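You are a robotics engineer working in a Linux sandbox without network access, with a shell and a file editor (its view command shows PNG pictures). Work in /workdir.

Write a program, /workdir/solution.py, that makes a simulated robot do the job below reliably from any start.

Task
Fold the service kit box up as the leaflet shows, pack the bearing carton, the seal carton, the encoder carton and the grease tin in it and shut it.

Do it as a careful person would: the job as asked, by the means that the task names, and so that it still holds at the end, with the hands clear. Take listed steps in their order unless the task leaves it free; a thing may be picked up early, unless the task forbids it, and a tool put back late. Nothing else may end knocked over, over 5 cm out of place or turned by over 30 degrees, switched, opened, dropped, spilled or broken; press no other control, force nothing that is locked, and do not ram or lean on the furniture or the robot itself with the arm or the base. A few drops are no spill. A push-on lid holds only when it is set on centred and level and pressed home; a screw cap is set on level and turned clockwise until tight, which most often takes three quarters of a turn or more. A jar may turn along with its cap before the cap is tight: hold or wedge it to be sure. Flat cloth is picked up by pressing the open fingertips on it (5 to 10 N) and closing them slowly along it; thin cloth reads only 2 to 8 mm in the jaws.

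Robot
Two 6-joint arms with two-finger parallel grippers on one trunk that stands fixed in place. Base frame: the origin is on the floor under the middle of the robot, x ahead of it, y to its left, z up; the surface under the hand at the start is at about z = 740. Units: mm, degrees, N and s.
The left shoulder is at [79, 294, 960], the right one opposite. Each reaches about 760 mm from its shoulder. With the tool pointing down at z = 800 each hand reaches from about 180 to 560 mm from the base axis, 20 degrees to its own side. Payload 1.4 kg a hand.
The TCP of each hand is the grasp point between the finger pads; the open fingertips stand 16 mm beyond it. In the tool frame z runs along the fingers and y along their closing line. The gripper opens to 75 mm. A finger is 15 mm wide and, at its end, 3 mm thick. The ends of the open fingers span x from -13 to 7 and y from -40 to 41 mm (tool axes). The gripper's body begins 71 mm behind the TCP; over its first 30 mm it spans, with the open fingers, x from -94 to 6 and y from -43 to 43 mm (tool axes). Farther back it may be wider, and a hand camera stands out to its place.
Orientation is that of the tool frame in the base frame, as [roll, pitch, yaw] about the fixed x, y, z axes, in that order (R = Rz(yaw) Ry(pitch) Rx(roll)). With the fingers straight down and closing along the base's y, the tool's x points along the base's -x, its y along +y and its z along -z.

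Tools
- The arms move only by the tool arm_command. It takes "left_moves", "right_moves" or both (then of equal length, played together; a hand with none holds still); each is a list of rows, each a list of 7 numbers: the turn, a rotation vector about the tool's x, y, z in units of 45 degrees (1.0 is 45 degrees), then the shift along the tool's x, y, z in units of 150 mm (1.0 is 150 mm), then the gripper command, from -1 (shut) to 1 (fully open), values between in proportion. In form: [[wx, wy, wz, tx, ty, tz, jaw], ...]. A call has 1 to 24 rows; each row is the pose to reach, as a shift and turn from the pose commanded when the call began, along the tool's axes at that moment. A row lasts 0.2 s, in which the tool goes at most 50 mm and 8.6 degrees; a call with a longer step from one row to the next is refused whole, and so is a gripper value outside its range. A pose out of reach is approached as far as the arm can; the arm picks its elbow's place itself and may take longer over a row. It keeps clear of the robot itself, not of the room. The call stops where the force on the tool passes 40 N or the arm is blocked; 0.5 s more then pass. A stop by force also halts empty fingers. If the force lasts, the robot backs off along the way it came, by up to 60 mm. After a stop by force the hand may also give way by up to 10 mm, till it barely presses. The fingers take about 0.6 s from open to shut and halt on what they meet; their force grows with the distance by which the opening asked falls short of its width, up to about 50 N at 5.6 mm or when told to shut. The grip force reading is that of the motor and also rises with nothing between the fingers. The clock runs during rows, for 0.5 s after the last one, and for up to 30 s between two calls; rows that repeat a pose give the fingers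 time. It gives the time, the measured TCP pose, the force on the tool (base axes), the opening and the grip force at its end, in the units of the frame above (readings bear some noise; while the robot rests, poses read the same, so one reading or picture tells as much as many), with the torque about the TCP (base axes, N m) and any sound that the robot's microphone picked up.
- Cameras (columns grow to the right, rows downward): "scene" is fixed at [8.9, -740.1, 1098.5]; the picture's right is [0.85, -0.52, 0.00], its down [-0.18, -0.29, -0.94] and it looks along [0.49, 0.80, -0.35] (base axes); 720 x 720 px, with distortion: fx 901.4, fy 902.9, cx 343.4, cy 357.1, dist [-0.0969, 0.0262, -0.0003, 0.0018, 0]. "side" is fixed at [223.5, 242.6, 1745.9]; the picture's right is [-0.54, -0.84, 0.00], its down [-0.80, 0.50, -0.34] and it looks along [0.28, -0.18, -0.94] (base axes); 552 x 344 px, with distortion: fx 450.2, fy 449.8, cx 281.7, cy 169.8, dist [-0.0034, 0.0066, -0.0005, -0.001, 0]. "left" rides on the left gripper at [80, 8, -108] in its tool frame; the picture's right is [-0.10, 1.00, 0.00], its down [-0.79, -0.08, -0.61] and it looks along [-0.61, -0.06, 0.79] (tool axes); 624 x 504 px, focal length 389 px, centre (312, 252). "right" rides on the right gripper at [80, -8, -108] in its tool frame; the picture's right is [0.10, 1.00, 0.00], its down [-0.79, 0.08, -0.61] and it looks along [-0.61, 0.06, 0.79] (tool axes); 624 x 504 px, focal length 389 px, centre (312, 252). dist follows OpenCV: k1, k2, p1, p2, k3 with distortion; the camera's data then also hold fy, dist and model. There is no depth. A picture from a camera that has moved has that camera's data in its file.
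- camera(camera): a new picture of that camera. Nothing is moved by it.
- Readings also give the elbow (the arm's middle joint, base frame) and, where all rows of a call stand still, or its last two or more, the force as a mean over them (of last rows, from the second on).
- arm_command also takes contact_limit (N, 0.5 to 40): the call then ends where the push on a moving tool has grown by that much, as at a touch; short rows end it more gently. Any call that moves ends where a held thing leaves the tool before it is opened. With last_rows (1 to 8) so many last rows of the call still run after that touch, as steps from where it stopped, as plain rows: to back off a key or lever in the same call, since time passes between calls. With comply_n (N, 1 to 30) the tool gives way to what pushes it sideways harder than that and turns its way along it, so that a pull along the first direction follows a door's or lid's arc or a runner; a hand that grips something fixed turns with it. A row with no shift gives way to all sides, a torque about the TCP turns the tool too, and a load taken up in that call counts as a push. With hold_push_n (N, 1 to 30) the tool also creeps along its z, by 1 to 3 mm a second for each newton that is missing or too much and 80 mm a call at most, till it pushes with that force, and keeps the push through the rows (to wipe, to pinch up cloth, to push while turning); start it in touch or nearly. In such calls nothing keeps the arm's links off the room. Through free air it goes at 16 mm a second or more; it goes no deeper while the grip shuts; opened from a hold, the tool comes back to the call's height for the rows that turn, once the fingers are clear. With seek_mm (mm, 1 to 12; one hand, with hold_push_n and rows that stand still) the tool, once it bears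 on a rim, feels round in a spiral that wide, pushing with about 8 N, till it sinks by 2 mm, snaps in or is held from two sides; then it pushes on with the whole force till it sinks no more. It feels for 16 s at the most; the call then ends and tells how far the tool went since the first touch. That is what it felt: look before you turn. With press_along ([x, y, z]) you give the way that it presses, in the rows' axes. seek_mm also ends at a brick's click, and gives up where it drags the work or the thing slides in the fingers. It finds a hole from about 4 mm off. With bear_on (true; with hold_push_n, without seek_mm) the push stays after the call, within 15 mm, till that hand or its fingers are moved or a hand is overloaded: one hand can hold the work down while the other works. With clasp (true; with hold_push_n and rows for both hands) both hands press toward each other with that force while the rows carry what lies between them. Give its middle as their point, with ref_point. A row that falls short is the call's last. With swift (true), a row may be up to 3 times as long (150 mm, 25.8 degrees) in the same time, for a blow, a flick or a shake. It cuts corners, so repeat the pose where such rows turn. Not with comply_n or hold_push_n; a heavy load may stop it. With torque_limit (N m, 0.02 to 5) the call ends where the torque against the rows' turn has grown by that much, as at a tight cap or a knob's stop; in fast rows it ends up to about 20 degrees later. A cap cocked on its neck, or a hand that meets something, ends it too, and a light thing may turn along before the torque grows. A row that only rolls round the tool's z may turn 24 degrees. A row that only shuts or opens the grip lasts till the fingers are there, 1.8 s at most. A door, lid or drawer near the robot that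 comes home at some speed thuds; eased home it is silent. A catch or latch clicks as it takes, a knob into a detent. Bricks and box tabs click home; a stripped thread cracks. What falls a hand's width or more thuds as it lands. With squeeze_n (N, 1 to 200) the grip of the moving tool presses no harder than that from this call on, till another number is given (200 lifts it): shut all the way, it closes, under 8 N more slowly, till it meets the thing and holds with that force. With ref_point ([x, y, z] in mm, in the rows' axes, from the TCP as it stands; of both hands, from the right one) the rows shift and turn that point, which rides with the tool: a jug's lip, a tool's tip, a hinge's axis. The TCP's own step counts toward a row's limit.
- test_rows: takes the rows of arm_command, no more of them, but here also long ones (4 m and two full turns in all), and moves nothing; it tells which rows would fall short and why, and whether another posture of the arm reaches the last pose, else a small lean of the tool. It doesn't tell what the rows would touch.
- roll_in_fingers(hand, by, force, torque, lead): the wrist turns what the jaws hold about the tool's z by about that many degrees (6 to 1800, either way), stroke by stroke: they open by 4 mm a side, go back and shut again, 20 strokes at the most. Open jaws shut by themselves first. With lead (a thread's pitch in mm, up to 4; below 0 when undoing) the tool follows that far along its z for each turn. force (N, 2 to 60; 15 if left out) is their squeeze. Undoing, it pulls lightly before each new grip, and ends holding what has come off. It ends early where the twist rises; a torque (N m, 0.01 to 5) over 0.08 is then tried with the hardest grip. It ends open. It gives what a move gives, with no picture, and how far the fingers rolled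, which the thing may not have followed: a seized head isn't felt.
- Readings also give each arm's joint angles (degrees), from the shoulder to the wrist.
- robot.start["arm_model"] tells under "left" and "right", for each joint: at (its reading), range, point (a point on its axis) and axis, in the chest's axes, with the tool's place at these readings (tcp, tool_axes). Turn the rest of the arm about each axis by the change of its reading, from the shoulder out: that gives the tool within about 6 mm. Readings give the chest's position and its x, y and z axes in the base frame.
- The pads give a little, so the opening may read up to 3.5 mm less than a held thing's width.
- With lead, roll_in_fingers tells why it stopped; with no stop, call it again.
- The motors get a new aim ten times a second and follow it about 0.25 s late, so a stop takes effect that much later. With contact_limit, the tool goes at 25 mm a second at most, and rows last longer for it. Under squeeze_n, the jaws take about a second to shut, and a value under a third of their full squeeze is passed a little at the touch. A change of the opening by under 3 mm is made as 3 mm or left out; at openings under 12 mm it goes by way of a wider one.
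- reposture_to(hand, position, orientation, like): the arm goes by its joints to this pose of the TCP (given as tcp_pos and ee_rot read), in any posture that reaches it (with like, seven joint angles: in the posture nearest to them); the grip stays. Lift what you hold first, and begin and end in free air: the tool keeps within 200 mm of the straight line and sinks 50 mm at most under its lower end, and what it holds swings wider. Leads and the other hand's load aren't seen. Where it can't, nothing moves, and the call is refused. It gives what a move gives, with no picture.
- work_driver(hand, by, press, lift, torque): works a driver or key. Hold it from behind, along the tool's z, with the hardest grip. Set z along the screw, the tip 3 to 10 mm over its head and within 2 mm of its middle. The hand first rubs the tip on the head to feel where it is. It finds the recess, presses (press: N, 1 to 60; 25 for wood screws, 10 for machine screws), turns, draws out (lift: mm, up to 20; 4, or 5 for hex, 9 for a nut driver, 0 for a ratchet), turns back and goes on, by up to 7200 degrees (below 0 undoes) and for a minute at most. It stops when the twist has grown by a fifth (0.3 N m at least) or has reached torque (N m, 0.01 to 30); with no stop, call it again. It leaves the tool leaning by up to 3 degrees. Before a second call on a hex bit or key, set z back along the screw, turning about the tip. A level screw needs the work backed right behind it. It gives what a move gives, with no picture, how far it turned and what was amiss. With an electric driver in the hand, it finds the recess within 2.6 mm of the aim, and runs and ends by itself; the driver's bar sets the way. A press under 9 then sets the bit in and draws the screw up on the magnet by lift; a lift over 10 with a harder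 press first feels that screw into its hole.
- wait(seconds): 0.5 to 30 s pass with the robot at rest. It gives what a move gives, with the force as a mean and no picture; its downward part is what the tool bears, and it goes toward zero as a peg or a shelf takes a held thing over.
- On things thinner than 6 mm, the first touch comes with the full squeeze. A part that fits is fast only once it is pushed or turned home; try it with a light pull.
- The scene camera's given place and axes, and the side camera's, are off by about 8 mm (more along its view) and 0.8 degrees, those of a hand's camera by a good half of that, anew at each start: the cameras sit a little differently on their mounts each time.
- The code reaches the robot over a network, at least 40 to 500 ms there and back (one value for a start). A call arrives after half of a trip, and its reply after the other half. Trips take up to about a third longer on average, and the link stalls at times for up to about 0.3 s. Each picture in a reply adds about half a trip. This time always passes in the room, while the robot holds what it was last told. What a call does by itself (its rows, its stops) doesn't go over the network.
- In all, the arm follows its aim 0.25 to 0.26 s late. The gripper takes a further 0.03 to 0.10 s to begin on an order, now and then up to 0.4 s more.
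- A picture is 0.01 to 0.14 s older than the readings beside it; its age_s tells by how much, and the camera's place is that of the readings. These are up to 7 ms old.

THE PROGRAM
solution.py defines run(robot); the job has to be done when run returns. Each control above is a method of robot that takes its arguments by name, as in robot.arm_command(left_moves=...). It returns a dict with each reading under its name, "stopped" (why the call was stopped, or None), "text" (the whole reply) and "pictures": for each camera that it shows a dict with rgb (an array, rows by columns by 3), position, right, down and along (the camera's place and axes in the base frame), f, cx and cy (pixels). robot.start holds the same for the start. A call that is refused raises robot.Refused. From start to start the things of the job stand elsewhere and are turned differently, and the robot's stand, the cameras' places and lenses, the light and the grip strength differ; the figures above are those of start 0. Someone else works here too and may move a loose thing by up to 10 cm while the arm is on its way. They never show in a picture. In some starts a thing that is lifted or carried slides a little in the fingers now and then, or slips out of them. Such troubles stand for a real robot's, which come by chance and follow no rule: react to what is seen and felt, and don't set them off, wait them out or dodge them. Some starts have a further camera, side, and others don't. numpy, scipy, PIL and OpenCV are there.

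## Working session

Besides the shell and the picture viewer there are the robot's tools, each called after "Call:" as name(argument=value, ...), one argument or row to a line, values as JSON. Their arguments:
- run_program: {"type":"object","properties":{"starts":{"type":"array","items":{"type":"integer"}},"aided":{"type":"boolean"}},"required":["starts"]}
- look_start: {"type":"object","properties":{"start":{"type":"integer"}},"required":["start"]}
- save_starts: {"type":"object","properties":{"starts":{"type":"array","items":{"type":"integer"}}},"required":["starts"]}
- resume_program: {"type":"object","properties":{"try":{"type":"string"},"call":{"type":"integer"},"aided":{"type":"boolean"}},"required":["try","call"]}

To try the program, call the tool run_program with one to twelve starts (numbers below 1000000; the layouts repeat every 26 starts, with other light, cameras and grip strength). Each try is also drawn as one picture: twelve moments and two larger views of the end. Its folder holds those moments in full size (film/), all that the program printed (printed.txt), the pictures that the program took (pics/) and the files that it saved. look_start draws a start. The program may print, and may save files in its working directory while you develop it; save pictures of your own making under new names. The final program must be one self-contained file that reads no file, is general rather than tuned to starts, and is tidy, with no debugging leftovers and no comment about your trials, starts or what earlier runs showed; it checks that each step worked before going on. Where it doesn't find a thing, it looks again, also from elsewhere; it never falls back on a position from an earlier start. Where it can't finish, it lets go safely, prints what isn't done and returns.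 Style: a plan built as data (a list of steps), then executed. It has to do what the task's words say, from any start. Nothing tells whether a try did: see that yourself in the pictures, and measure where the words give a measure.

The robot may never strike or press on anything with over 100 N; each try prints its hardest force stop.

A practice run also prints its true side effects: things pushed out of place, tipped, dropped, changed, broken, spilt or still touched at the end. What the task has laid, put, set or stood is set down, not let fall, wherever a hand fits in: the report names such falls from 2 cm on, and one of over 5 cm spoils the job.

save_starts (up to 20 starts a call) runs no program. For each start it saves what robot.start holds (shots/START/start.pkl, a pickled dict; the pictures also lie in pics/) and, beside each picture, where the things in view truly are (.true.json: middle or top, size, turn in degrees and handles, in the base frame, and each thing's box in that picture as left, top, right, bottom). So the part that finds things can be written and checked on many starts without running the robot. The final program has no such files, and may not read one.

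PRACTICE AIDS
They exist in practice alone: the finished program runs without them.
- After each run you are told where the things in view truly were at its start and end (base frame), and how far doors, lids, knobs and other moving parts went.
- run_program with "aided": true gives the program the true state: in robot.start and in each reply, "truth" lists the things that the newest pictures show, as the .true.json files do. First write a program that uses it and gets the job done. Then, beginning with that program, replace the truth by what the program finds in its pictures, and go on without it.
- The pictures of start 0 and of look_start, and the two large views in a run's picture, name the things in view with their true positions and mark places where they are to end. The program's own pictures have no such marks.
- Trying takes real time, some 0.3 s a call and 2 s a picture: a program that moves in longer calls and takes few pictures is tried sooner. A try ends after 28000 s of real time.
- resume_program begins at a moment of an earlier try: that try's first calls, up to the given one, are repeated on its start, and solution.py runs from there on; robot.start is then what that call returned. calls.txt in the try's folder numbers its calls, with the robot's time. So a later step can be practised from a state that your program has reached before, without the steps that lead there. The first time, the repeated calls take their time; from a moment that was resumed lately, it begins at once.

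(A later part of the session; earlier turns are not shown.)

```bash
cd /workdir/dev; cat p7_job.py p7b_twist.py
```

```text
# ----------------------------------------------------------------- the job

class Job:
    """The robot, what it believes about the room, and the moves that all steps share."""

    def __init__(self, robot):
        self.body = Body(robot)
        self.arms = self.body.arms
        self.belief = Belief(self.body)
        self.things, self.held = {}, {}

    @property
    def box(self):
        return self.belief.box

    def blocks(self, without=(), box=None):
        things = [block for name, block in self.things.items() if name not in without]
        return panel_blocks(box or self.box, without) + things

    def go(self, hand, end, jaw):
        """The jaws close before the way, or open after it."""
        arm, held = self.arms[hand], self.held.get(hand)
        blocks, narrow = [replace(b, half=b.half + 22 * bool(held)) for b in self.blocks([held])], min(jaw, arm.jaw)
        way = route(self.body, hand, end, arm.width if held else narrow, blocks)
        if way is None:
            return False
        stops = [(inverse(hand, *arm.commanded), narrow)] * int(narrow < arm.jaw) + [(q, narrow) for q in way] + [(end, jaw)] * int(narrow < jaw)
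        if not self.body.play({hand: stops}, carrying=bool(held)):
            raise Trouble(f"the {hand} arm was stopped on its way")
        arm.settle()
        return True

    def rest(self, hand):
        if np.abs(inverse(hand, *self.arms[hand].commanded) - REST[hand]).max() > 1 and not self.go(hand, REST[hand], OPEN):
            raise Trouble(f"the {hand} arm has no clear way back")

    def travel(self, hand, goal):
        """Through free air to a goal."""
        end = self.arms[hand].joints_for(goal)
        if not self.go(hand, end, goal.jaw):
            self.rest(hand)
            if not self.go(hand, end, goal.jaw):
                raise Trouble(f"the {hand} arm has no clear way there")
        self.arms[hand].goal = goal

    def make_room(self, way):
        """Take the other arm back if it stands near where this one is to work."""
        idle = self.arms[other(way.hand)]
        if ball_gaps(way.balls, balls(idle.name, idle.q, idle.jaw)).min() < 70:
            self.rest(idle.name)

    def move(self, hand, *goals, **options):
        self.follow({hand: goals}, **options)

    def follow(self, paths, **options):
        if not self.body.follow(paths, **options):
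            raise Trouble(self.body.reply["stopped"] or "a pose was out of reach")

    def aim(self, hand, goal, within=1.2):
        """Go to a goal and take out what the joints' friction leaves. Returns that correction."""
        arm, told = self.arms[hand], goal
        self.move(hand, goal, step=20)
        for _ in range(2):
            miss = goal.point - arm.at(goal.offset)
            if np.linalg.norm(miss) < within:
                break
            told = told.shifted(0.8 * miss, axes=turned_by(0.6 * turn_of(goal.axes @ arm.pose()[1].T)) @ told.axes)
            self.move(hand, told)
        return told.point - goal.point

    def plan(self, ways, without=(), box=None):
        ways = rank(self.body, ways, self.blocks(without, box))
        if not ways:
            raise Trouble("it is out of reach")
        return ways


# ------------------------------------------------------------ holding down

def tip_point(lean, across=0.0):
    """The corner of the fingertips that touches first."""
    return vec(np.interp(lean, (-5, 5), (-5, 6)), across, TIP)


def pin_ways(box, spots, weight, push=np.zeros(3)):
    """Ways to press the open fingertips on one of the spots of a panel that lies flat."""
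    ways = []
    for facing, lean in product(range(0, 360, 24), (-20, 0, 18, 32, 43)):
        axes = tool_axes(facing, lean)
        for (u, v), hand in product(spots, HANDS):
            down = Goal(box.at(u, v), axes, OPEN, tip_point(lean), -weight * EZ)
            ways.append(Way(hand, [down, bracing(down, push), down.slack().shifted(75 * EZ)], 0.3 * abs(lean - 10) / 30, (u, v)))
    return ways


def pin(job, way):
    down = way.goals[0]
    job.travel(way.hand, way.goals[-1])
    job.move(way.hand, down.slack().shifted(8 * EZ), down.slack(), down, step=20)
    landed = job.arms[way.hand].at(down.offset)
    if abs(landed[2] - down.point[2]) > 9:
        raise Trouble("the holding hand did not land on the card")
    return replace(down, point=vec(*landed[:2], down.point[2]))


def unpin(job, hand, down):
    job.move(hand, down.slack(), down.slack().shifted(75 * EZ), step=40)


def bracing(down, force):
    """The holding hand's goal while the other one pushes on the box with `force`."""
    return replace(down, force=down.force - 0.7 * force * (1, 1, 0))


# ----------------------------------------------------------------- creases

def crease_moment(name, angle):
    """N mm that it takes to fold a crease this far."""
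    length = np.ptp(PANELS[name].outline @ PANELS[name].axis)
    stiffness = 0.025 if name == "top" else 0.04 if PANELS[name].axis[0] else 0.092
    return length * min(stiffness * min(angle, 0.38 * angle + 10.5), 2.0)


def family(name):
    """A panel and all that hang on it."""
    return [n for k, n in enumerate(PANELS) if CARRIED_BY[k, list(PANELS).index(name)]]


class Crease:
    """A place on a crease, and the hand's stance over it: jaws across the crease."""

    def __init__(self, box, name, along, camera=1, lean=0.0):
        panel = PANELS[name]
        r, t = box.frames()[panel.parent]
        self.name, self.stance, self.camera, self.lean = name, (along, camera, lean), camera, lean
        self.point = r @ (panel.pivot + along * np.abs(panel.axis)) + t
        self.axis, self.up = r @ panel.axis, r[:, 2]
        self.out = np.cross(self.up, self.axis)
        self.upright = np.column_stack([camera * self.axis, -camera * self.out, -self.up]) @ rot(EY, -lean)

    def ray(self, angle):
        return self.out * cosd(angle) + self.up * sind(angle)

    def axes(self, roll):
        """The hand's body rolls toward the inside of the fold."""
        return rot(self.axis, roll) @ self.upright

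    def inner_tip(self, width):
        return tip_point(self.lean, self.camera * width / 2)

    def outer_tip(self, width):
        return tip_point(self.lean, -self.camera * width / 2)


def stances(box, name, places, leans=(-25, -10, 0, 15, 30, 42)):
    for along, camera, lean in product(places, (1, -1), leans):
        yield Crease(box, name, along, camera, lean), 0.4 * abs(lean - 10) / 30


def lift_path(crease, length, begin, end):
    """The outer finger's pad pushes on the panel's edge and takes it up."""
    def goal(angle, pushing):
        force = crease_moment(crease.name, angle) / length * crease.ray(angle + 90) * (angle > begin)
        if begin < 8:
            point, roll = crease.point + length * crease.ray(angle) - 1.5 * crease.ray(angle + 90), angle * 0.4 - 6
            force = force - 15 * crease.ray(angle) + 2 * crease.up
        else:
            below = min(length * sind(begin) - 3, 14)
            point, roll = crease.point + length * crease.ray(angle) - below * crease.up, angle * 0.1 - 5
            force = force - (12 * crease.ray(angle) if angle > begin else 4 * crease.out)
        return Goal(point, crease.axes(roll), OPEN, crease.outer_tip(OPEN), force * pushing)

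    beside = goal(begin, 0).shifted(7 * crease.out)
    return [beside] + [goal(angle, 1) for angle in np.linspace(begin, end, 7)]


def lift_edge(job, name, length, places, spots):
    """Start a fold: one hand holds the blank down, the other takes the panel's edge up."""
    box, ways = job.box, []
    for (crease, cost), hand in product(stances(box, name, places), HANDS):
        path = lift_path(crease, length, 0, 45)
        ways.append(Way(hand, [path[0].shifted(50 * EZ), path[0], path[1], path[-1], lift_path(crease, length, 15, 80)[-1]], cost, crease))
    crease = ways[0].detail
    off_line = lambda worker, helper: ((helper.goals[0].point - worker.detail.point) @ crease.axis / 45) ** 2
    worker, helper = best_pair(job.plan(ways, family(name))[:30], job.plan(pin_ways(box, spots, 21, -16 * crease.out)), off_line)
    hand, arm = worker.hand, job.arms[worker.hand]
    job.note("lift", name, hand, worker.detail.stance, "%.1f %.1f" % (worker.cost, helper.cost), helper.detail)
    job.make_room(helper)
    down = pin(job, helper)
    job.travel(hand, worker.goals[0])
    for _ in range(4):
        job.look(hand)
        begin = job.box.angles[name]
        if begin > 30:
            break
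        crease = Crease(job.box, name, *worker.detail.stance)
        beside, *path = lift_path(crease, length, begin, 45 if begin < 8 else 80)
        shift = job.aim(hand, beside.shifted(6 * EZ)) * (1, 1, 0)
        weight = -4 * EZ * (begin < 8)
        touch = path[0].shifted(shift, force=weight - 3 * crease.out)
        job.move(hand, beside.shifted(shift, force=weight), touch, step=8)
        job.note("touch", hand, crease)
        path = [replace(path[0], force=path[0].force * (1, 1, 0) + weight)] + path
        job.follow({hand: [g.shifted(shift) for g in path], helper.hand: [bracing(down, g.force) for g in path]}, step=25)
        job.note("up", hand, crease)
        job.follow({hand: [path[-1].slack(), replace(worker.goals[0], point=beside.point + 45 * EZ + 10 * crease.out)], helper.hand: [down]}, step=45)
    unpin(job, helper.hand, down)


def overfold(rest):
    """How far a crease has to go for it to spring back to `rest`."""
    return rest / 0.65 + 17


def fold_path(crease, length, inside, begin, end):
    """The inner finger stands on the parent panel. The jaws close on the panel, first on its edge and then
    on its outer face, so that their opening sets its angle."""
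    foot, path = crease.point - inside * crease.out + CARD / 2 * crease.up, []
    for angle in np.linspace(begin, end, 9):
        roll = np.interp(angle, (begin, max(begin + 35, 110), 150, 172), (0, 38, 38, 30))
        line, face = crease.ray(roll), crease.ray(angle - 90)
        width = ((crease.point - foot) @ face + CARD / 2) / (line @ face) + 1.5 * sind(roll)
        if angle - roll < 90:
            width = (crease.point + length * crease.ray(angle) + CARD / 2 * face - foot) @ line
        width = min(width, OPEN)
        path.append(Goal(foot, crease.axes(roll), width - 1.5, crease.inner_tip(width), -20 * crease.up - 3 * crease.out))
    return path


def fold_over(job, name, length, places, rest):
    """Fold a panel that has been started far enough for it to stay at `rest`."""
    box, ways = job.box, []
    reach_in = lambda begin: min(OPEN - 8 - length * cosd(begin), 48)
    above = lambda crease, foot, height: Goal(foot + height * crease.up, crease.axes(0), OPEN, crease.inner_tip(OPEN))
    for (crease, cost), hand in product(stances(box, name, places), HANDS):
        first, last = (fold_path(crease, length, reach_in(begin), begin, 150) for begin in (35, 75))
        ways.append(Way(hand, [above(crease, first[0].point, 70), first[0], first[-1], last[0], last[-1]], cost, crease.stance))
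    way = job.plan(ways, family(name))[0]
    hand, arm = way.hand, job.arms[way.hand]
    job.note("fold", name, hand, way.detail, "%.1f" % way.cost)
    job.make_room(way)
    job.travel(hand, way.goals[0])
    more = 0
    for _ in range(4):
        job.look(hand)
        begin = job.box.angles[name]
        if begin > rest - 3:
            return
        crease, inside = Crease(job.box, name, *way.detail), reach_in(begin)
        end = overfold(rest) + more if inside > 42 else 135
        foot = fold_path(crease, length, inside, begin, end)[0].point
        stand = above(crease, foot + job.aim(hand, above(crease, foot, length * sind(begin) + 8)) * (1, 1, 0), 0)
        job.move(hand, stand, replace(stand, force=-10 * crease.up), step=15, hold=1)
        landed = arm.at(stand.offset)
        path = fold_path(crease, length, (crease.point - landed) @ crease.out, begin, end)
        path = [g.shifted(crease.axis * ((landed - g.point) @ crease.axis)) for g in path]
        job.note("stand", hand, crease)
        job.move(hand, path[0], *path, hold=3, squeeze_n=30)
        job.look(hand); job.note("to %.0f w%.1f" % (end, path[-1].jaw), hand, crease)
        back = [replace(g, force=g.force * share) for g, share in zip(path[-2::-2], (0.9, 0.7, 0.5, 0.3))]
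        foot = path[0].point
        job.move(hand, *back[:-1], replace(above(crease, foot, 0), force=-4 * crease.up), above(crease, foot + 6 * crease.out, 10),
                 above(crease, foot + 6 * crease.out, 75))
        more += 4 * (inside > 42)


def pinch_path(crease, length, inside, begin, weight=27.0):
    """The inner finger stands on the parent panel. The outer one is squeezed to the panel's
    edge and takes it up as the hand rolls."""
    foot, path = crease.point - inside * crease.out + CARD / 2 * crease.up, []
    below = min(length * sind(begin), 12)
    for angle in np.arange(begin, 90, 6):
        span = crease.point + length * crease.ray(angle) - CARD / 2 * crease.ray(angle + 90) - foot
        width = math.sqrt(span @ span - below ** 2)
        roll = math.degrees(math.atan2(span @ crease.up, span @ crease.out) - math.atan2(below, width))
        lift = crease_moment(crease.name, angle - 0.7 * begin) / length * crease.ray(angle + 90)
        if roll < (32 if begin < 8 else 45):
            path.append(Goal(foot, crease.axes(roll), 0, crease.inner_tip(width), -weight * crease.up, np.cross(span, lift) / 1000))
    return [replace(path[0], moment=np.cross(12 * crease.out, path[0].force) / 1000)] + path[1:]


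def pinch_up(job, name, length, places, squeeze=18):
    box, ways = job.box, []
    above = lambda crease, foot, height: Goal(foot + height * crease.up, crease.axes(-2.3), OPEN, crease.inner_tip(OPEN))
    for (crease, cost), hand in product(stances(box, name, places), HANDS):
        path = [replace(g, jaw=length + 20) for g in pinch_path(crease, length, OPEN - length - 7, 10)]
        ways.append(Way(hand, [above(crease, path[0].point, 70), path[0], path[1], path[-1]], cost, crease))
    way = job.plan(ways, family(name))[0]
    hand, arm = way.hand, job.arms[way.hand]
    job.note("pinch", name, hand, way.detail.stance, "%.1f" % way.cost)
    job.make_room(way)
    job.travel(hand, way.goals[0])
    for _ in range(5):
        job.look(hand)
        begin = job.box.angles[name]
        if begin > 30:
            break
        crease = Crease(job.box, name, *way.detail.stance)
        foot = pinch_path(crease, length, OPEN - length * cosd(begin) - 7, begin)[0].point
        stand = above(crease, foot + job.aim(hand, above(crease, foot, 8 + length * sind(begin))) * (1, 1, 0), 0)
        both = replace(stand, force=-13 * crease.up, moment=np.cross(30 * crease.out, -13 * crease.up) / 1000)
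        job.move(hand, stand, both, step=12)
        job.move(hand, replace(both, jaw=0, offset=crease.inner_tip(OPEN - 6)), hold=2, squeeze_n=5)
        job.note("touch", hand, crease)
        path = pinch_path(crease, length, arm.width - length * cosd(begin), begin)
        shift = (arm.at(crease.inner_tip(arm.width)) - path[0].point) * (1, 1, 0)
        path = [g.shifted(shift) for g in path]
        job.move(hand, path[0])
        job.move(hand, *path, turn=8, step=45, squeeze_n=squeeze)
        job.note("roll", hand, crease)
        foot = arm.at(crease.inner_tip(arm.width))
        job.move(hand, Goal(foot, crease.axes(15), OPEN, crease.inner_tip(OPEN), -5 * crease.up), above(crease, foot, 8), above(crease, foot, 70))


# --------------------------------------------------------- sliding the box

def wall_grip(box, name, stance, jaw):
    """Fingers on both faces of a standing wall."""
    crease, angle = Crease(box, name, *stance), min(box.angles[name], 90)
    return Goal(crease.point + 24 * crease.ray(angle), crease.axes(angle - 90), jaw, vec(0, 0, TIP))


def slide(job, centre, yaw):
    """Take the box by a side wall and slide it over the table."""
    box, goal, ways = job.box, replace(job.box, centre=np.asarray(centre, float), yaw=yaw), []
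    for name, hand in product([n for n in ("side+", "side-") if box.angles[n] > 60], HANDS):
        for crease, cost in stances(box, name, (-35, 0, 35)):
            here, there = (wall_grip(b, name, crease.stance, 36) for b in (box, goal))
            ways.append(Way(hand, [here.shifted(60 * EZ), here], cost, (name, crease.stance)))
            ways.append(Way(hand, [there.shifted(60 * EZ), there], cost, (name, crease.stance)))
    ends = {(w.hand, w.detail): w.cost for w in job.plan(ways[1::2], box=goal, without=("side+", "side-"))}
    way = min(job.plan(ways[::2], ("side+", "side-")), key=lambda w: w.cost + ends.get((w.hand, w.detail), 100))
    hand, arm = way.hand, job.arms[way.hand]
    job.note("slide", hand, way.detail, "%.1f" % way.cost)
    job.make_room(way)
    job.travel(hand, way.goals[0])
    job.look(hand)
    here, there = (wall_grip(b, *way.detail, 36) for b in (job.box, goal))
    shift = job.aim(hand, here.shifted(40 * EZ))
    job.move(hand, here.shifted(shift), step=20)
    job.move(hand, here.shifted(shift, jaw=0), hold=3, squeeze_n=35)
    there = there.shifted(arm.at() - here.point, jaw=0)
    job.move(hand, there, step=15, turn=3)
    there = there.shifted(job.aim(hand, there, 2.5), jaw=36)
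    job.move(hand, there, there, there.shifted(60 * EZ))
    job.look(hand)


# ------------------------------------------------ panels on upright creases

def twist_goal(box, name, grip, angle, jaw):
    """The fingers come down along the crease and lie on both faces of the panel."""
    along, radius, camera, lean = grip
    crease = Crease(box, name, along)
    down, ray = -np.sign(crease.axis[2]) * crease.axis, crease.ray(angle)
    axes = np.column_stack([camera * ray, camera * np.cross(down, ray), down]) @ rot(EY, -lean)
    return Goal(crease.point + radius * ray, axes, jaw, vec(0, 0, TIP))


def turn_in(job, name, along, radius, spots, end=158.0):
    """Pinch a panel and twist it in, while the other hand holds the box down."""
    box, parent, ways = job.box, PANELS[name].parent, []
    rest = 0.65 * (end - 17)
    for ahead, tilt, camera, lean in product((0, 25), (0, 8, 16), (1, -1), (-30, -15, 0, 15, 30)):
        begin = box.angles[name] + ahead
        grip, held = (along, radius, camera, lean), box.folded({parent: box.angles[parent] + tilt})
        goals = [twist_goal(held, name, grip, angle, jaw)
                 for angle, jaw in ((begin, 45 + ahead), (max(begin, 45), 3), (rest, 26), (115, 3), (end, 3))]
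        goals += [goals[0].shifted(65 * EZ), goals[2].shifted(65 * EZ)]
        ways += [Way(hand, goals, ahead / 60 + tilt / 30 + abs(lean) / 60, (grip, tilt, begin)) for hand in HANDS]
    afar = lambda worker, helper: np.linalg.norm(helper.goals[0].point - worker.goals[2].point) / 300
    worker, helper = best_pair(job.plan(ways, [name])[:20], job.plan(pin_ways(box, spots, 14)), afar)
    hand, (grip, tilt, begin) = worker.hand, worker.detail
    job.note("twist", name, hand, worker.detail, "%.1f %.1f" % (worker.cost, helper.cost), helper.detail)
    job.make_room(helper)
    down = pin(job, helper)
    job.travel(hand, worker.goals[-2])
    job.look(hand)
    box = job.box
    held = box.folded({parent: box.angles[parent] + tilt})
    at = lambda angle, jaw: twist_goal(held, name, grip, angle, jaw)
    astride = replace(at(begin, worker.goals[0].jaw), point=twist_goal(box, name, grip, begin, 0).point)
    shift = job.aim(hand, astride.shifted(34 * EZ))
    job.move(hand, astride.shifted(shift), step=15)
    job.move(hand, astride.shifted(shift, jaw=0), hold=3, squeeze_n=30)
    job.note("pinched", job.arms[hand].width, job.spy.angles())
    job.move(hand, *[at(angle, 0) for angle in np.linspace(begin, end, 19)], turn=8.4, hold=12)
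    job.look(hand); job.note("twisted", job.arms[hand].width, job.arms[hand].load.round(), job.spy.angles())
    job.move(hand, *[at(angle, 0) for angle in np.linspace(end, rest + 18, 7)], turn=8.4)
    job.note('back', job.spy.angles())
    free = replace(at(rest, 26), point=twist_goal(box, name, grip, rest, 26).point)
    job.move(hand, at(rest + 18, 26), at(rest + 18, 26), free)
    job.look(hand)
    job.move(hand, free.shifted(65 * EZ))
    job.look(hand)
    unpin(job, helper.hand, down)


def turn_ear(job, name):
    across, end = (1 if name.endswith("+") else -1), (1 if name.startswith("back") else -1)
    turn_in(job, name, across * 119, 40, [(u, -end * v) for u in (-45, 0, 45) for v in ((0, 30, -160, -200, -240) if job.box.angles['front'] > 5 else (30, 110, 160))])
```

```bash
cd /workdir/dev; cat p7c_hem.py p7d_lid.py p7e_pack.py dbg.py x3.py
```

```text
# ----------------------------------------------------- the rolled front wall
# Its state is the front wall's angle and the curl: the sum of the two creases of its top.
# The first of these is the softer one and bends first.

def curled(box, wall, curl):
    top = min(0.83 * curl, 88)
    return box.folded({"front": wall, "top": top, "inner": curl - top})


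def hem_start(box, crease):
    """The outer finger's pad takes the inner wall's edge off the table."""
    def goal(curl):
        point = curled(box, curl / 12, curl).on("inner", crease.stance[0], -192.2, -1.5)
        force = 1.4 * crease_moment("top", 0.83 * curl) / 58 * crease.ray(curl + 90) - 7 * crease.ray(curl) + 2 * EZ * (curl > 0)
        return Goal(point, crease.axes(curl * 0.3 - 6), OPEN, crease.outer_tip(OPEN), force)

    return [goal(0).slack().shifted(7 * crease.out)] + [goal(curl) for curl in np.linspace(0, 66, 7)]


def hem_curl(box, crease):
    """The inner finger curls the top, which brings the front wall off the table."""
    wall0, curl0 = box.angles["front"], box.angles["top"] + box.angles["inner"]
    shapes = [(6, 40, 3), (12, 58, 4), (20, 75, 4), (32, 86, 5), (50, 90, 6)]
    path = []
    for wall, curl, push in [(wall0, curl0, 0)] + [s for s in shapes if s[0] + s[1] > wall0 + curl0 + 10 or s is shapes[-1]]:
        shape = curled(box, wall, curl)
        if wall + curl < 90:
            point = shape.on("inner", crease.stance[0], -192.2, -1.5)
            point[2] = max(point[2] - 15, TABLE + 6)
        else:
            point = shape.on("inner", crease.stance[0], -ROLL_V - 33, -1.5)
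        roll = -np.interp(wall + curl, (25, 110), (1, 12))
        path.append(Goal(point, crease.axes(roll), OPEN, crease.inner_tip(OPEN + 3), -push * crease.out))
    return [path[0].shifted(12 * crease.out)] + path


def hem_raise(crease):
    """The outer finger slides under the front wall and stands it up."""
    def goal(point, force, wall=0):
        return Goal(point, crease.axes(-60 - wall / 10), OPEN, crease.outer_tip(OPEN), force)

    path = [goal(crease.point + far * crease.out + high * EZ, np.zeros(3)) for far, high in ((85, 8), (60, 6), (42, 8))]
    for wall in (28, 42, 56, 68, 78, 85, 89):
        normal = crease.ray(wall + 90)
        path.append(goal(crease.point + 36 * crease.ray(wall) - 1.5 * normal, 0.12 * (wall - 28) * normal, wall))
    return path


def hem_close(box, crease):
    """The outer finger backs the front wall while the jaws close on the inner wall."""
    path = []
    for curl in (50, 65, 80, 92, 104, 116, 128, 140, 160, 180):
        outer = crease.point + np.interp(curl, (50, 120, 180), (36, 30, 22)) * EZ + 2 * crease.out
        span = curled(box, 90, curl).on("inner", crease.stance[0], -ROLL_V - 33, -1.5) - outer
        width, roll = np.linalg.norm(span), -math.degrees(math.atan2(span[2], -span @ crease.out)) * (curl < 150)
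        force = -np.interp(curl, (50, 90), (7, 4)) * crease.out - np.interp(curl, (50, 100), (1, 6)) * EZ
        path.append(Goal(outer, crease.axes(roll), width - 2, crease.outer_tip(width), force))
    return path


def roll_front(job):
    box, ways = job.box, []
    for (crease, cost), hand in product(stances(box, "front", (-15, 0, 15), (-20, -8, 8, 20, 32)), HANDS):
        start, curl, up, close = hem_start(box, crease), hem_curl(box, crease), hem_raise(crease), hem_close(box, crease)
        ways.append(Way(hand, [start[0].shifted(60 * EZ), start[0], start[-1], curl[-1], up[0], up[-1], close[4], close[-1],
                               close[-1].slack(jaw=40).shifted(80 * EZ)], cost, crease))
    spots = list(product((-20, 0, 20), (15, 30, 45)))
    far_back = lambda worker, helper: (helper.detail[1] / 45) ** 2 + ((helper.detail[0] - worker.detail.stance[0]) / 40) ** 2
    worker, helper = best_pair(job.plan(ways, family("front"))[:30], job.plan(pin_ways(box, spots, 23, -17 * crease.out)), far_back)
    hand, arm = worker.hand, job.arms[worker.hand]
    job.note("hem", hand, worker.detail.stance, "%.1f %.1f" % (worker.cost, helper.cost), helper.detail)
    job.make_room(helper)
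    down = pin(job, helper)

    def braced(path, shift, **options):
        job.follow({hand: [g.shifted(shift) for g in path], helper.hand: [bracing(down, g.force) for g in path]}, **options)
        job.note("", hand, crease)
        return path[-1].point - arm.at(path[-1].offset)

    job.travel(hand, worker.goals[0])
    for _ in range(5):
        job.look(hand)
        box = job.box
        crease = Crease(box, "front", *worker.detail.stance)
        if box.angles["front"] > 14:
            break
        if box.on("inner", 0, -192.2)[2] < TABLE + 15:
            beside, *path = hem_start(box, crease)
            shift = job.aim(hand, beside.shifted(6 * EZ)) * (1, 1, 0)
            job.move(hand, beside.shifted(shift, force=-4 * EZ), path[0].shifted(shift, force=-4 * EZ - 3 * crease.out), step=8)
            braced([replace(path[0], force=path[0].force - 4 * EZ)] + path, shift, step=25)
            away = [path[-1].slack().shifted(15 * crease.out), worker.goals[0].shifted(10 * crease.out)]
        else:
            beside, *path = hem_curl(box, crease)
            job.move(hand, beside.shifted(50 * EZ))
            braced(path, job.aim(hand, beside), step=20, hold=3)
            away = [path[-1].slack().shifted(85 * crease.out + 10 * EZ)]
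        job.follow({hand: away, helper.hand: [down]}, step=45)
    path = hem_raise(crease)
    job.move(hand, path[0].shifted(25 * EZ + 30 * crease.out))
    shift = job.aim(hand, path[0])
    for goal in path[2:]:
        shift = shift + 0.6 * braced([goal], shift, step=20)
    job.look("scene"); job.ck()
    for goal in hem_close(box, crease):
        shift = shift + 0.6 * braced([goal], shift, step=15, hold=1, squeeze_n=45)
        shift *= min(1, 30 / np.linalg.norm(shift))
    braced([replace(goal, jaw=0)], shift, hold=6, squeeze_n=200)
    job.look("scene")
    free = goal.slack(jaw=40, offset=crease.outer_tip(10))
    job.follow({hand: [replace(goal, jaw=40, offset=free.offset), free, free.shifted(80 * EZ)], helper.hand: [down]}, step=25)
    job.look(hand)
    unpin(job, helper.hand, down)


# ------------------------------------------------------------------ the lid

HELD_PANELS = ("front", "top", "inner", "side+", "side-", "front ear+", "front ear-")


def hold_ways(box):
    """Ways to hold the box by a wall, at its front."""
    ways = []
    for name, places in (("front", (-40, 0, 40)), ("side+", (-48,)), ("side-", (-48,))):
        for (crease, cost), hand in product(stances(box, name, places), HANDS):
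            grip = wall_grip(box, name, crease.stance, 40)
            ways.append(Way(hand, [grip.shifted(60 * EZ), grip], cost, (name, crease.stance)))
    return ways


def hold(job, way):
    job.make_room(way)
    job.travel(way.hand, way.goals[0])
    job.look(way.hand)
    grip = wall_grip(job.box, *way.detail, 40)
    grip = grip.shifted(job.aim(way.hand, grip.shifted(40 * EZ)))
    job.move(way.hand, grip, step=20)
    job.move(way.hand, replace(grip, jaw=0), hold=3, squeeze_n=35)
    job.move(way.hand, replace(grip, jaw=0, force=-12 * EZ))
    return grip


def let_go(job, hand, grip):
    job.move(hand, replace(grip, jaw=0), grip, grip, grip.shifted(60 * EZ))


def flap_path(box, stance, end):
    shapes = [box.folded({"back": back, "lid": min(back / 2, 10), "flap": box.angles["flap"] - min(back / 4, 5)})
              for back in np.linspace(box.angles["back"], end, 8)]
    return [wall_grip(shape, "flap", stance, 0) for shape in shapes]


def lift_lid(job, helper):
    """Take the lid off the table by its flap."""
    box, ways = job.box, []
    for (crease, cost), hand, end in product(stances(box, "flap", (-25, 0, 25)), HANDS, (55, 48, 42)):
        goals = flap_path(box, crease.stance, end)
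        start, free = replace(goals[0], jaw=36), replace(goals[2], jaw=36)
        goals = [start.shifted(-55 * start.axes[:, 2]), start, goals[-1], free.shifted(-55 * free.axes[:, 2])]
        ways.append(Way(hand, goals, cost + (55 - end) / 6, (crease.stance, end)))
    worker, _ = best_pair(job.plan(ways, family("back"))[:60], [helper])
    hand, (stance, end) = worker.hand, worker.detail
    job.note("lift lid", hand, worker.detail, "%.1f" % worker.cost)
    job.travel(hand, worker.goals[0])
    job.look(hand)
    goals = flap_path(job.box, stance, end)
    start = replace(goals[0], jaw=36)
    shift = job.aim(hand, start.shifted(-35 * start.axes[:, 2]))
    job.move(hand, start.shifted(shift), step=20)
    job.move(hand, goals[0].shifted(shift), hold=3, squeeze_n=20)
    job.move(hand, *goals)
    job.aim(hand, goals[-1], 3)
    job.look(hand)
    free = replace(goals[2], jaw=36)
    job.move(hand, *goals[:1:-1], free, free, free.shifted(-55 * free.axes[:, 2]))
    job.look("side")


# The lid's way: the back wall's angle and the lid's, how far along the lid the leading fingertip is,
# the hand's roll, its opening and its push. At the end the other finger stands behind the back wall.
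LID_WAY = np.array([(8, 0, 125, -70, 0, 0), (20, 2, 124, -70, 0, 0.5), (32, 6, 120, -70, 0, 1), (50, 9, 100, -66, 0, 1.5),
                    (75, 10, 78, -58, 0, 2), (91, 14, 62, -48, 0, 2.5), (90, 30, 60, -42, OPEN, 2.5), (90, 45, 60, -38, OPEN, 3),
                    (90, 68, 60, -38, OPEN, 3.5), (90, 90, 60, -34, OPEN, 6)])
FLEX = 0.4  # mm that a fingertip yields to each newton without the readings showing it


def lid_goal(box, stance, slope):
    """The leading fingertip on the lid's outer face, when the lid has turned this far in all."""
    back, lid, along, roll, jaw, push = (np.interp(slope, LID_WAY[:, :2].sum(1), column) for column in LID_WAY.T)
    crease, shape = Crease(box, "back", *stance), box.folded({"back": back, "lid": lid})
    off = np.interp(slope, (8, 22, 38, 140, 150), (17, 11, 4, 3.5, 1.5))
    tip = vec(0, crease.camera * jaw / 2, TIP)
    return Goal(shape.on("lid", stance[0], LID_V + along, FLEX * push - off), crease.axes(roll), jaw, tip, push * crease.ray(slope + 90))


def lid_slope(box):
    return box.angles["back"] + box.angles["lid"]


def push_ways(box, end):
    ways = []
    for (crease, cost), hand in product(stances(box, "back", (-30, 0, 30), (-40, -25, -10, 10, 25, 40)), HANDS):
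        goals = [lid_goal(box, crease.stance, slope) for slope in np.linspace(lid_slope(box), end, 5)]
        behind = goals[0].slack().shifted(85 * crease.out)
        ways.append(Way(hand, [behind] + goals, abs(crease.lean) / 60 + abs(crease.stance[0]) / 60, crease.stance))
    return ways


def push_lid(job, way, begin, end):
    hand, box, shift = way.hand, job.box, getattr(job, 'shift', np.zeros(3))
    for slope in [s for s in (30, 50, 70, 88, 104, 120, 135, 144, 150, 155) if begin + 3 < s <= end]:
        goal = lid_goal(box, way.detail, slope)
        job.move(hand, goal.shifted(shift), step=20)
        miss = goal.point - job.arms[hand].at(goal.offset)
        shift = shift + 0.6 * miss
        job.shift = shift = shift * min(1, 25 / np.linalg.norm(shift))
        job.look("side" if slope < 150 else other(hand)); job.note("  slope %.0f" % slope, miss.round(), shift.round(), job.arms[hand].load.round())


def raise_back(job):
    box = job.box
    pushers = job.plan(push_ways(box.folded({"back": 15}), 104), family("back"))
    _, helper = best_pair(pushers, job.plan(hold_ways(box), HELD_PANELS, box.folded({"back": 90, "lid": 18})))
    job.note("hold", helper.hand, helper.detail, "%.1f" % helper.cost)
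    grip = hold(job, helper)
    lift_lid(job, helper)
    way, _ = best_pair(job.plan(push_ways(job.box, 104), family("back")), [helper])
    job.note("push", way.hand, way.detail, "%.1f" % way.cost)
    job.travel(way.hand, way.goals[0])
    job.move(way.hand, way.goals[1].shifted(job.aim(way.hand, way.goals[0], 2) - 3 * EZ))
    push_lid(job, way, lid_slope(job.box), 104)
    job.move(way.hand, *[lid_goal(job.box, way.detail, slope).slack() for slope in (85, 70, 55, 40)])
    job.move(way.hand, job.arms[way.hand].goal.shifted(70 * job.box.axes[:, 1]))
    let_go(job, helper.hand, grip)


FRONT_LEAN, TUCK_SLOPE = 54.0, 155.0


def from_front(box, v, height, push=0.0):
    """The open hand leans so far that its fingers' sloping edges stand upright."""
    return Goal(box.at(0, v + FLEX * push, height), tool_axes(box.yaw - 90, FRONT_LEAN), OPEN, vec(-1, 0, TIP), push * box.axes[:, 1])


def shut(job):
    box, ahead = job.box, -job.box.axes[:, 1]
    stop = from_front(box, -HALF_V - CARD / 2, 36)
    stops = [Way(hand, [stop.shifted(35 * ahead), stop, from_front(box, -64, 68)]) for hand in HANDS]
    way, helper = best_pair(job.plan(push_ways(box, TUCK_SLOPE), family("back")), job.plan(stops, family("back")))
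    job.note("shut", way.hand, way.detail, "%.1f %.1f" % (way.cost, helper.cost))
    job.travel(helper.hand, helper.goals[0])
    job.look(helper.hand)
    stop = replace(stop, point=job.box.at(0, -HALF_V - CARD / 2, 36))
    job.move(helper.hand, stop.shifted(job.aim(helper.hand, stop.shifted(10 * ahead)) - ahead), step=8)
    job.travel(way.hand, way.goals[0])
    job.look(helper.hand)
    job.move(way.hand, way.goals[1].shifted(-6 * EZ))
    push_lid(job, way, lid_slope(job.box), 135)
    job.ck()
    tuck(job, way, helper)


def tuck(job, way, helper):
    box, ahead, front, rear = job.box, -job.box.axes[:, 1], helper.hand, way.hand
    rel = lambda h: ((job.arms[h].at(job.arms[h].goal.offset) - box.at(0, 0)) @ box.axes).round().tolist()
    def report(tag):
        job.look("side"); job.note("   ", tag, rel(front), rel(rear), job.arms[front].load.round(), job.arms[rear].load.round())
    job.move(front, job.arms[front].goal.shifted(30 * ahead), from_front(box, -115, 68))
    push_lid(job, way, 135, TUCK_SLOPE)
    shift = job.aim(front, from_front(box, -104, 68))
    job.ck()
    for slope, v, push in ((TUCK_SLOPE, -88, 1), (TUCK_SLOPE, -76, 4), (TUCK_SLOPE, -64, 7), (TUCK_SLOPE, -64, 7), (161, -64, 8), (167, -65, 8), (173, -67, 6)):
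        on_lid, backing, goal = lid_goal(box, way.detail, slope), push * ahead, from_front(box, v, 68, push)
        heel = on_lid.axes @ (on_lid.offset * (0, -2, 0))
        on_lid = on_lid.shifted(FLEX * backing, force=on_lid.force + backing, moment=np.cross(heel, backing) / 1000)
        job.follow({front: [goal.shifted(shift)], rear: [on_lid.shifted(job.shift)]}, step=10)
        report("arc %s" % ((goal.point - box.at(0, 0)) @ box.axes).round())
        shift = shift + 0.6 * (goal.point - job.arms[front].at(goal.offset))
        job.shift = job.shift + 0.6 * (on_lid.point - job.arms[rear].at(on_lid.offset))
    free = goal.slack().shifted(shift)
    job.follow({front: [free, free.shifted(40 * ahead)], rear: [lid_goal(box, way.detail, slope).shifted(job.shift)]}, step=12)
    report("free")
    job.ck()
    home = lid_goal(box, way.detail, 180).shifted(job.shift)
    job.move(rear, home, replace(home, force=-25 * EZ), step=12, hold=3)
    report("home")
    job.move(rear, home.slack(), home.slack().shifted(70 * EZ - 30 * ahead))
    report("off")


# ------------------------------------------------------------------ packing

CELLS = {'encoder carton': (-39, 33), 'grease tin': (40, 36), 'seal carton': (40, -29), 'bearing carton': (-40, -33)}


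def grasp(block, turn, lean, jaw):
    """The jaws across a thing, their lowest corner just over what it stands on."""
    foot = block.centre - (block.half[2] - 4) * EZ
    return Goal(foot, tool_axes(heading(block.axes[:, 0]) + turn, lean), jaw, tip_point(lean))


def pack(job, name, cell):
    box, thing, round_ = job.box, job.things[name], "tin" in name
    picks, places = [], []
    for turn, lean, hand in product(range(0, 360, 30 if round_ else 90), (-20, 0, 15, 30, 42), HANDS):
        width = 2 * thing.half[int(round_ or turn % 180 == 0)]
        if width < 55:
            down = grasp(thing, turn, lean, OPEN)
            picks.append(Way(hand, [down.shifted(85 * EZ), down], abs(lean - 5) / 60, (turn, lean, width)))
    for facing, lean, hand in product(range(0, 360, 90), (-20, 0, 15, 30, 42), HANDS):
        down = Goal(box.at(*cell, 4), tool_axes(box.yaw + facing, lean), 60, tip_point(lean))
        places.append(Way(hand, [down.shifted(85 * EZ), down], 0.5 * ("encoder" in name and facing % 180 > 0), (facing, lean)))
    pairs = [(a, b) for a in job.plan(picks, [name]) for b in job.plan(places, [name]) if a.hand == b.hand and a.detail[1] == b.detail[1]]
    pick, place = min(pairs, key=lambda pair: pair[0].cost + pair[1].cost)
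    hand, arm, (turn, lean, width) = pick.hand, job.arms[pick.hand], pick.detail
    job.note("pack", name, hand, pick.detail, place.detail, "%.1f %.1f" % (pick.cost, place.cost))
    job.make_room(place)
    job.travel(hand, pick.goals[0])
    job.look(hand)
    down = grasp(job.things[name], turn, lean, OPEN)
    down = down.shifted(job.aim(hand, down.shifted(24 * EZ)))
    job.move(hand, down, step=15)
    job.move(hand, replace(down, jaw=0), hold=3, squeeze_n=25)
    job.note("  gripped", arm.width, width, arm.at(down.offset).round(), arm.load.round(1))
    job.held[hand] = name
    job.move(hand, down.shifted(85 * EZ, jaw=0), carrying=True)
    job.travel(hand, replace(place.goals[0], jaw=0))
    job.look(hand)
    down = replace(place.goals[1], point=job.box.at(*cell, 4), jaw=0)
    down = down.shifted(job.aim(hand, down.shifted(60 * EZ)))
    job.move(hand, down.shifted(10 * EZ), replace(down, force=-5 * EZ), step=15, carrying=True)
    job.note("  set", arm.width, (arm.at(down.offset) - job.box.at(*cell, 4)).round(), arm.load.round(1))
    job.held[hand] = None
    job.move(hand, replace(down, jaw=width + 12), hold=2)
    job.move(hand, down.shifted(85 * EZ, jaw=width + 12))
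    job.look(hand)
    job.note("  at", ((job.things[name].centre - job.box.at(0, 0)) @ job.box.axes).round())


# ---- development aids
import pickle, os, glob
class Spy:
    """Wraps the robot: counts calls, keeps the truth, logs."""
    def __init__(s, robot):
        s.r=robot; s.start=robot.start; s.Refused=robot.Refused; s.n=0; s.T={}; s.log=[]; s.take(robot.start); s.f=open('trace.txt','w')
    def take(s, r):
        new={t['name'].replace('service kit box','').strip():t for t in r.get('truth') or []}
        s.T.update(new)
        if '' in s.T:
            b=s.T['']; R=rot(EZ,b['yaw']); loc=lambda p:(np.array(p)-b['centre'])@R
            for child,parent,k,sg,h in (('lid','back wall',1,1,81.6),('wall top','front wall',1,-1,81.6)):
                if child in new and parent not in new:
                    p=loc(new[child]['pivot']); s.T[parent]={'now':math.degrees(math.atan2(p[2],sg*p[k]-h))}
    def __getattr__(s, name):
        def call(**kw):
            r=getattr(s.r,name)(**kw); s.n+=1; s.take(r)
            s.log.append((s.n,name,{k:v for k,v in r.items() if k!='pictures'},{c:{k:v for k,v in p.items() if k!='rgb'} for c,p in (r.get('pictures') or {}).items()}))
            for x in r['text'].split('\n'):
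                if 'reach' in x or 'heard' in x or 'leant' in x or x.startswith('stopped'): s.say('   !',x[:150])
            return r
        return call
    def say(s,*a):
        print(s.n,*a,file=s.f); s.f.flush()
    def ang(s,*names): return '/'.join('%.0f'%s.T[x]['now'] if x in s.T else '?' for x in names)
    def box(s):
        t=s.T['']; return vec(t['centre'][0],t['centre'][1],743),t['yaw']
    def angles(s):
        t=s.T['']; return ' '.join(f"{''.join(w[0] for w in k.split())}={v['now']:.0f}" for k,v in s.T.items() if 'now' in v and abs(v['now'])>1.5)+f" box {t['centre']} {t['yaw']} {t['tilt']}"
    def dump(s): pickle.dump(s.log,open('log.pkl','wb'))
def checkpoint(spy,b,extra=None):
    pickle.dump(({h:a.__dict__ for h,a in b.arms.items()} and {h:{k:(v.__dict__ if isinstance(v,Goal) else v) for k,v in a.__dict__.items()} for h,a in b.arms.items()},spy.T,extra),open(f'ck_{spy.n}.pkl','wb')); spy.say('CHECKPOINT',spy.n)
def restore(spy,b,run,n):
    A,T,extra=pickle.load(open(glob.glob(f'/workdir/runs/{run}_*')[0]+f'/ck_{n}.pkl','rb')); spy.T=T; spy.n=n
    for h,d in A.items():
        b.arms[h].__dict__.update(d); b.arms[h].goal=Goal(**d['goal'])
    return extra


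TRUE={'side-':'left side','side+':'right side','front ear-':'left front ear','front ear+':'right front ear','back ear-':'left back ear','back ear+':'right back ear','front':'front wall','top':'wall top','inner':'inner wall','back':'back wall','lid':'lid','wing-':'left lid wing','wing+':'right lid wing','flap':'lid flap'}
import time
def defl(a): return '%.0fmm %.0f°'%(np.linalg.norm(a.commanded[0]-a.read_tcp),np.linalg.norm(turn_of(a.commanded[1].T@a.read_axes)))
class Aided(Job):
    def __init__(s,spy):
        if not {'left','right'}<=set(spy.start.get('pictures') or {}): spy.start=pickle.load(open('/workdir/shots/17/start.pkl','rb'))
        super().__init__(spy); s.spy=spy; s.t0=time.time()
        x,cov=pickle.load(open('/workdir/tmp/belief_17.pkl','rb'))
        for h,a in s.arms.items(): a.error=x[BLOCK[h]][:12].copy(); a.settle()
        s.sync()
    def sync(s):
        T=s.spy.T
        if '' not in T: return
        t=T['']; s.belief.x[54:57]=[t['centre'][0]-.3,t['centre'][1]+.2,t['yaw']]
        for n in TRUE: s.belief.x[FOLD[n]]=T.get(TRUE[n],{'now':0})['now']
        for n,t in T.items():
            if 'carton' in n or 'tin' in n: s.things[n]=Block(vec(*t['centre']),rot(EZ,t['yaw']),vec(*t['size'])/2)
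    def look(s,*cams):
        for c in cams:
            p=s.body.picture(c); pickle.dump((c,p,dict(s.spy.T),{h:(a.q,a.width) for h,a in s.arms.items()}),open(f'snap_{s.spy.n}.pkl','wb'))
        s.sync(); s.spy.say('look',s.spy.angles(),'t=%.0f/%.0f'%(s.body.reply['time'],time.time()-s.t0))
    def note(s,tag,*a):
        if len(a)==2 and isinstance(a[1],Crease):
            h,c=a; m=s.arms[h]; o=s.arms[other(h)]; R=m.pose()[1]; f=lambda off:'(%.0f,%.0f)'%((m.at(off)-c.point)@c.out,(m.at(off)-c.point)@c.up)
            s.spy.say('  ',tag,'out',f(c.outer_tip(m.width)),'in',f(c.inner_tip(m.width)),'ph%.0f'%math.degrees(math.atan2(R[:,2]@c.out,-R[:,2]@c.up)),'w%.0f S%.0f'%(m.width,m.grip),m.load.round().astype(int).tolist(),defl(m),'|',o.load.round().astype(int).tolist(),s.spy.angles().split(' box')[0],s.spy.T['']['centre'],s.spy.T['']['yaw'])
        else: s.spy.say(tag,*a)
    def ck(s): checkpoint(s.spy,s.body)
    def back(s,run,n): restore(s.spy,s.body,run,n); s.sync()
```

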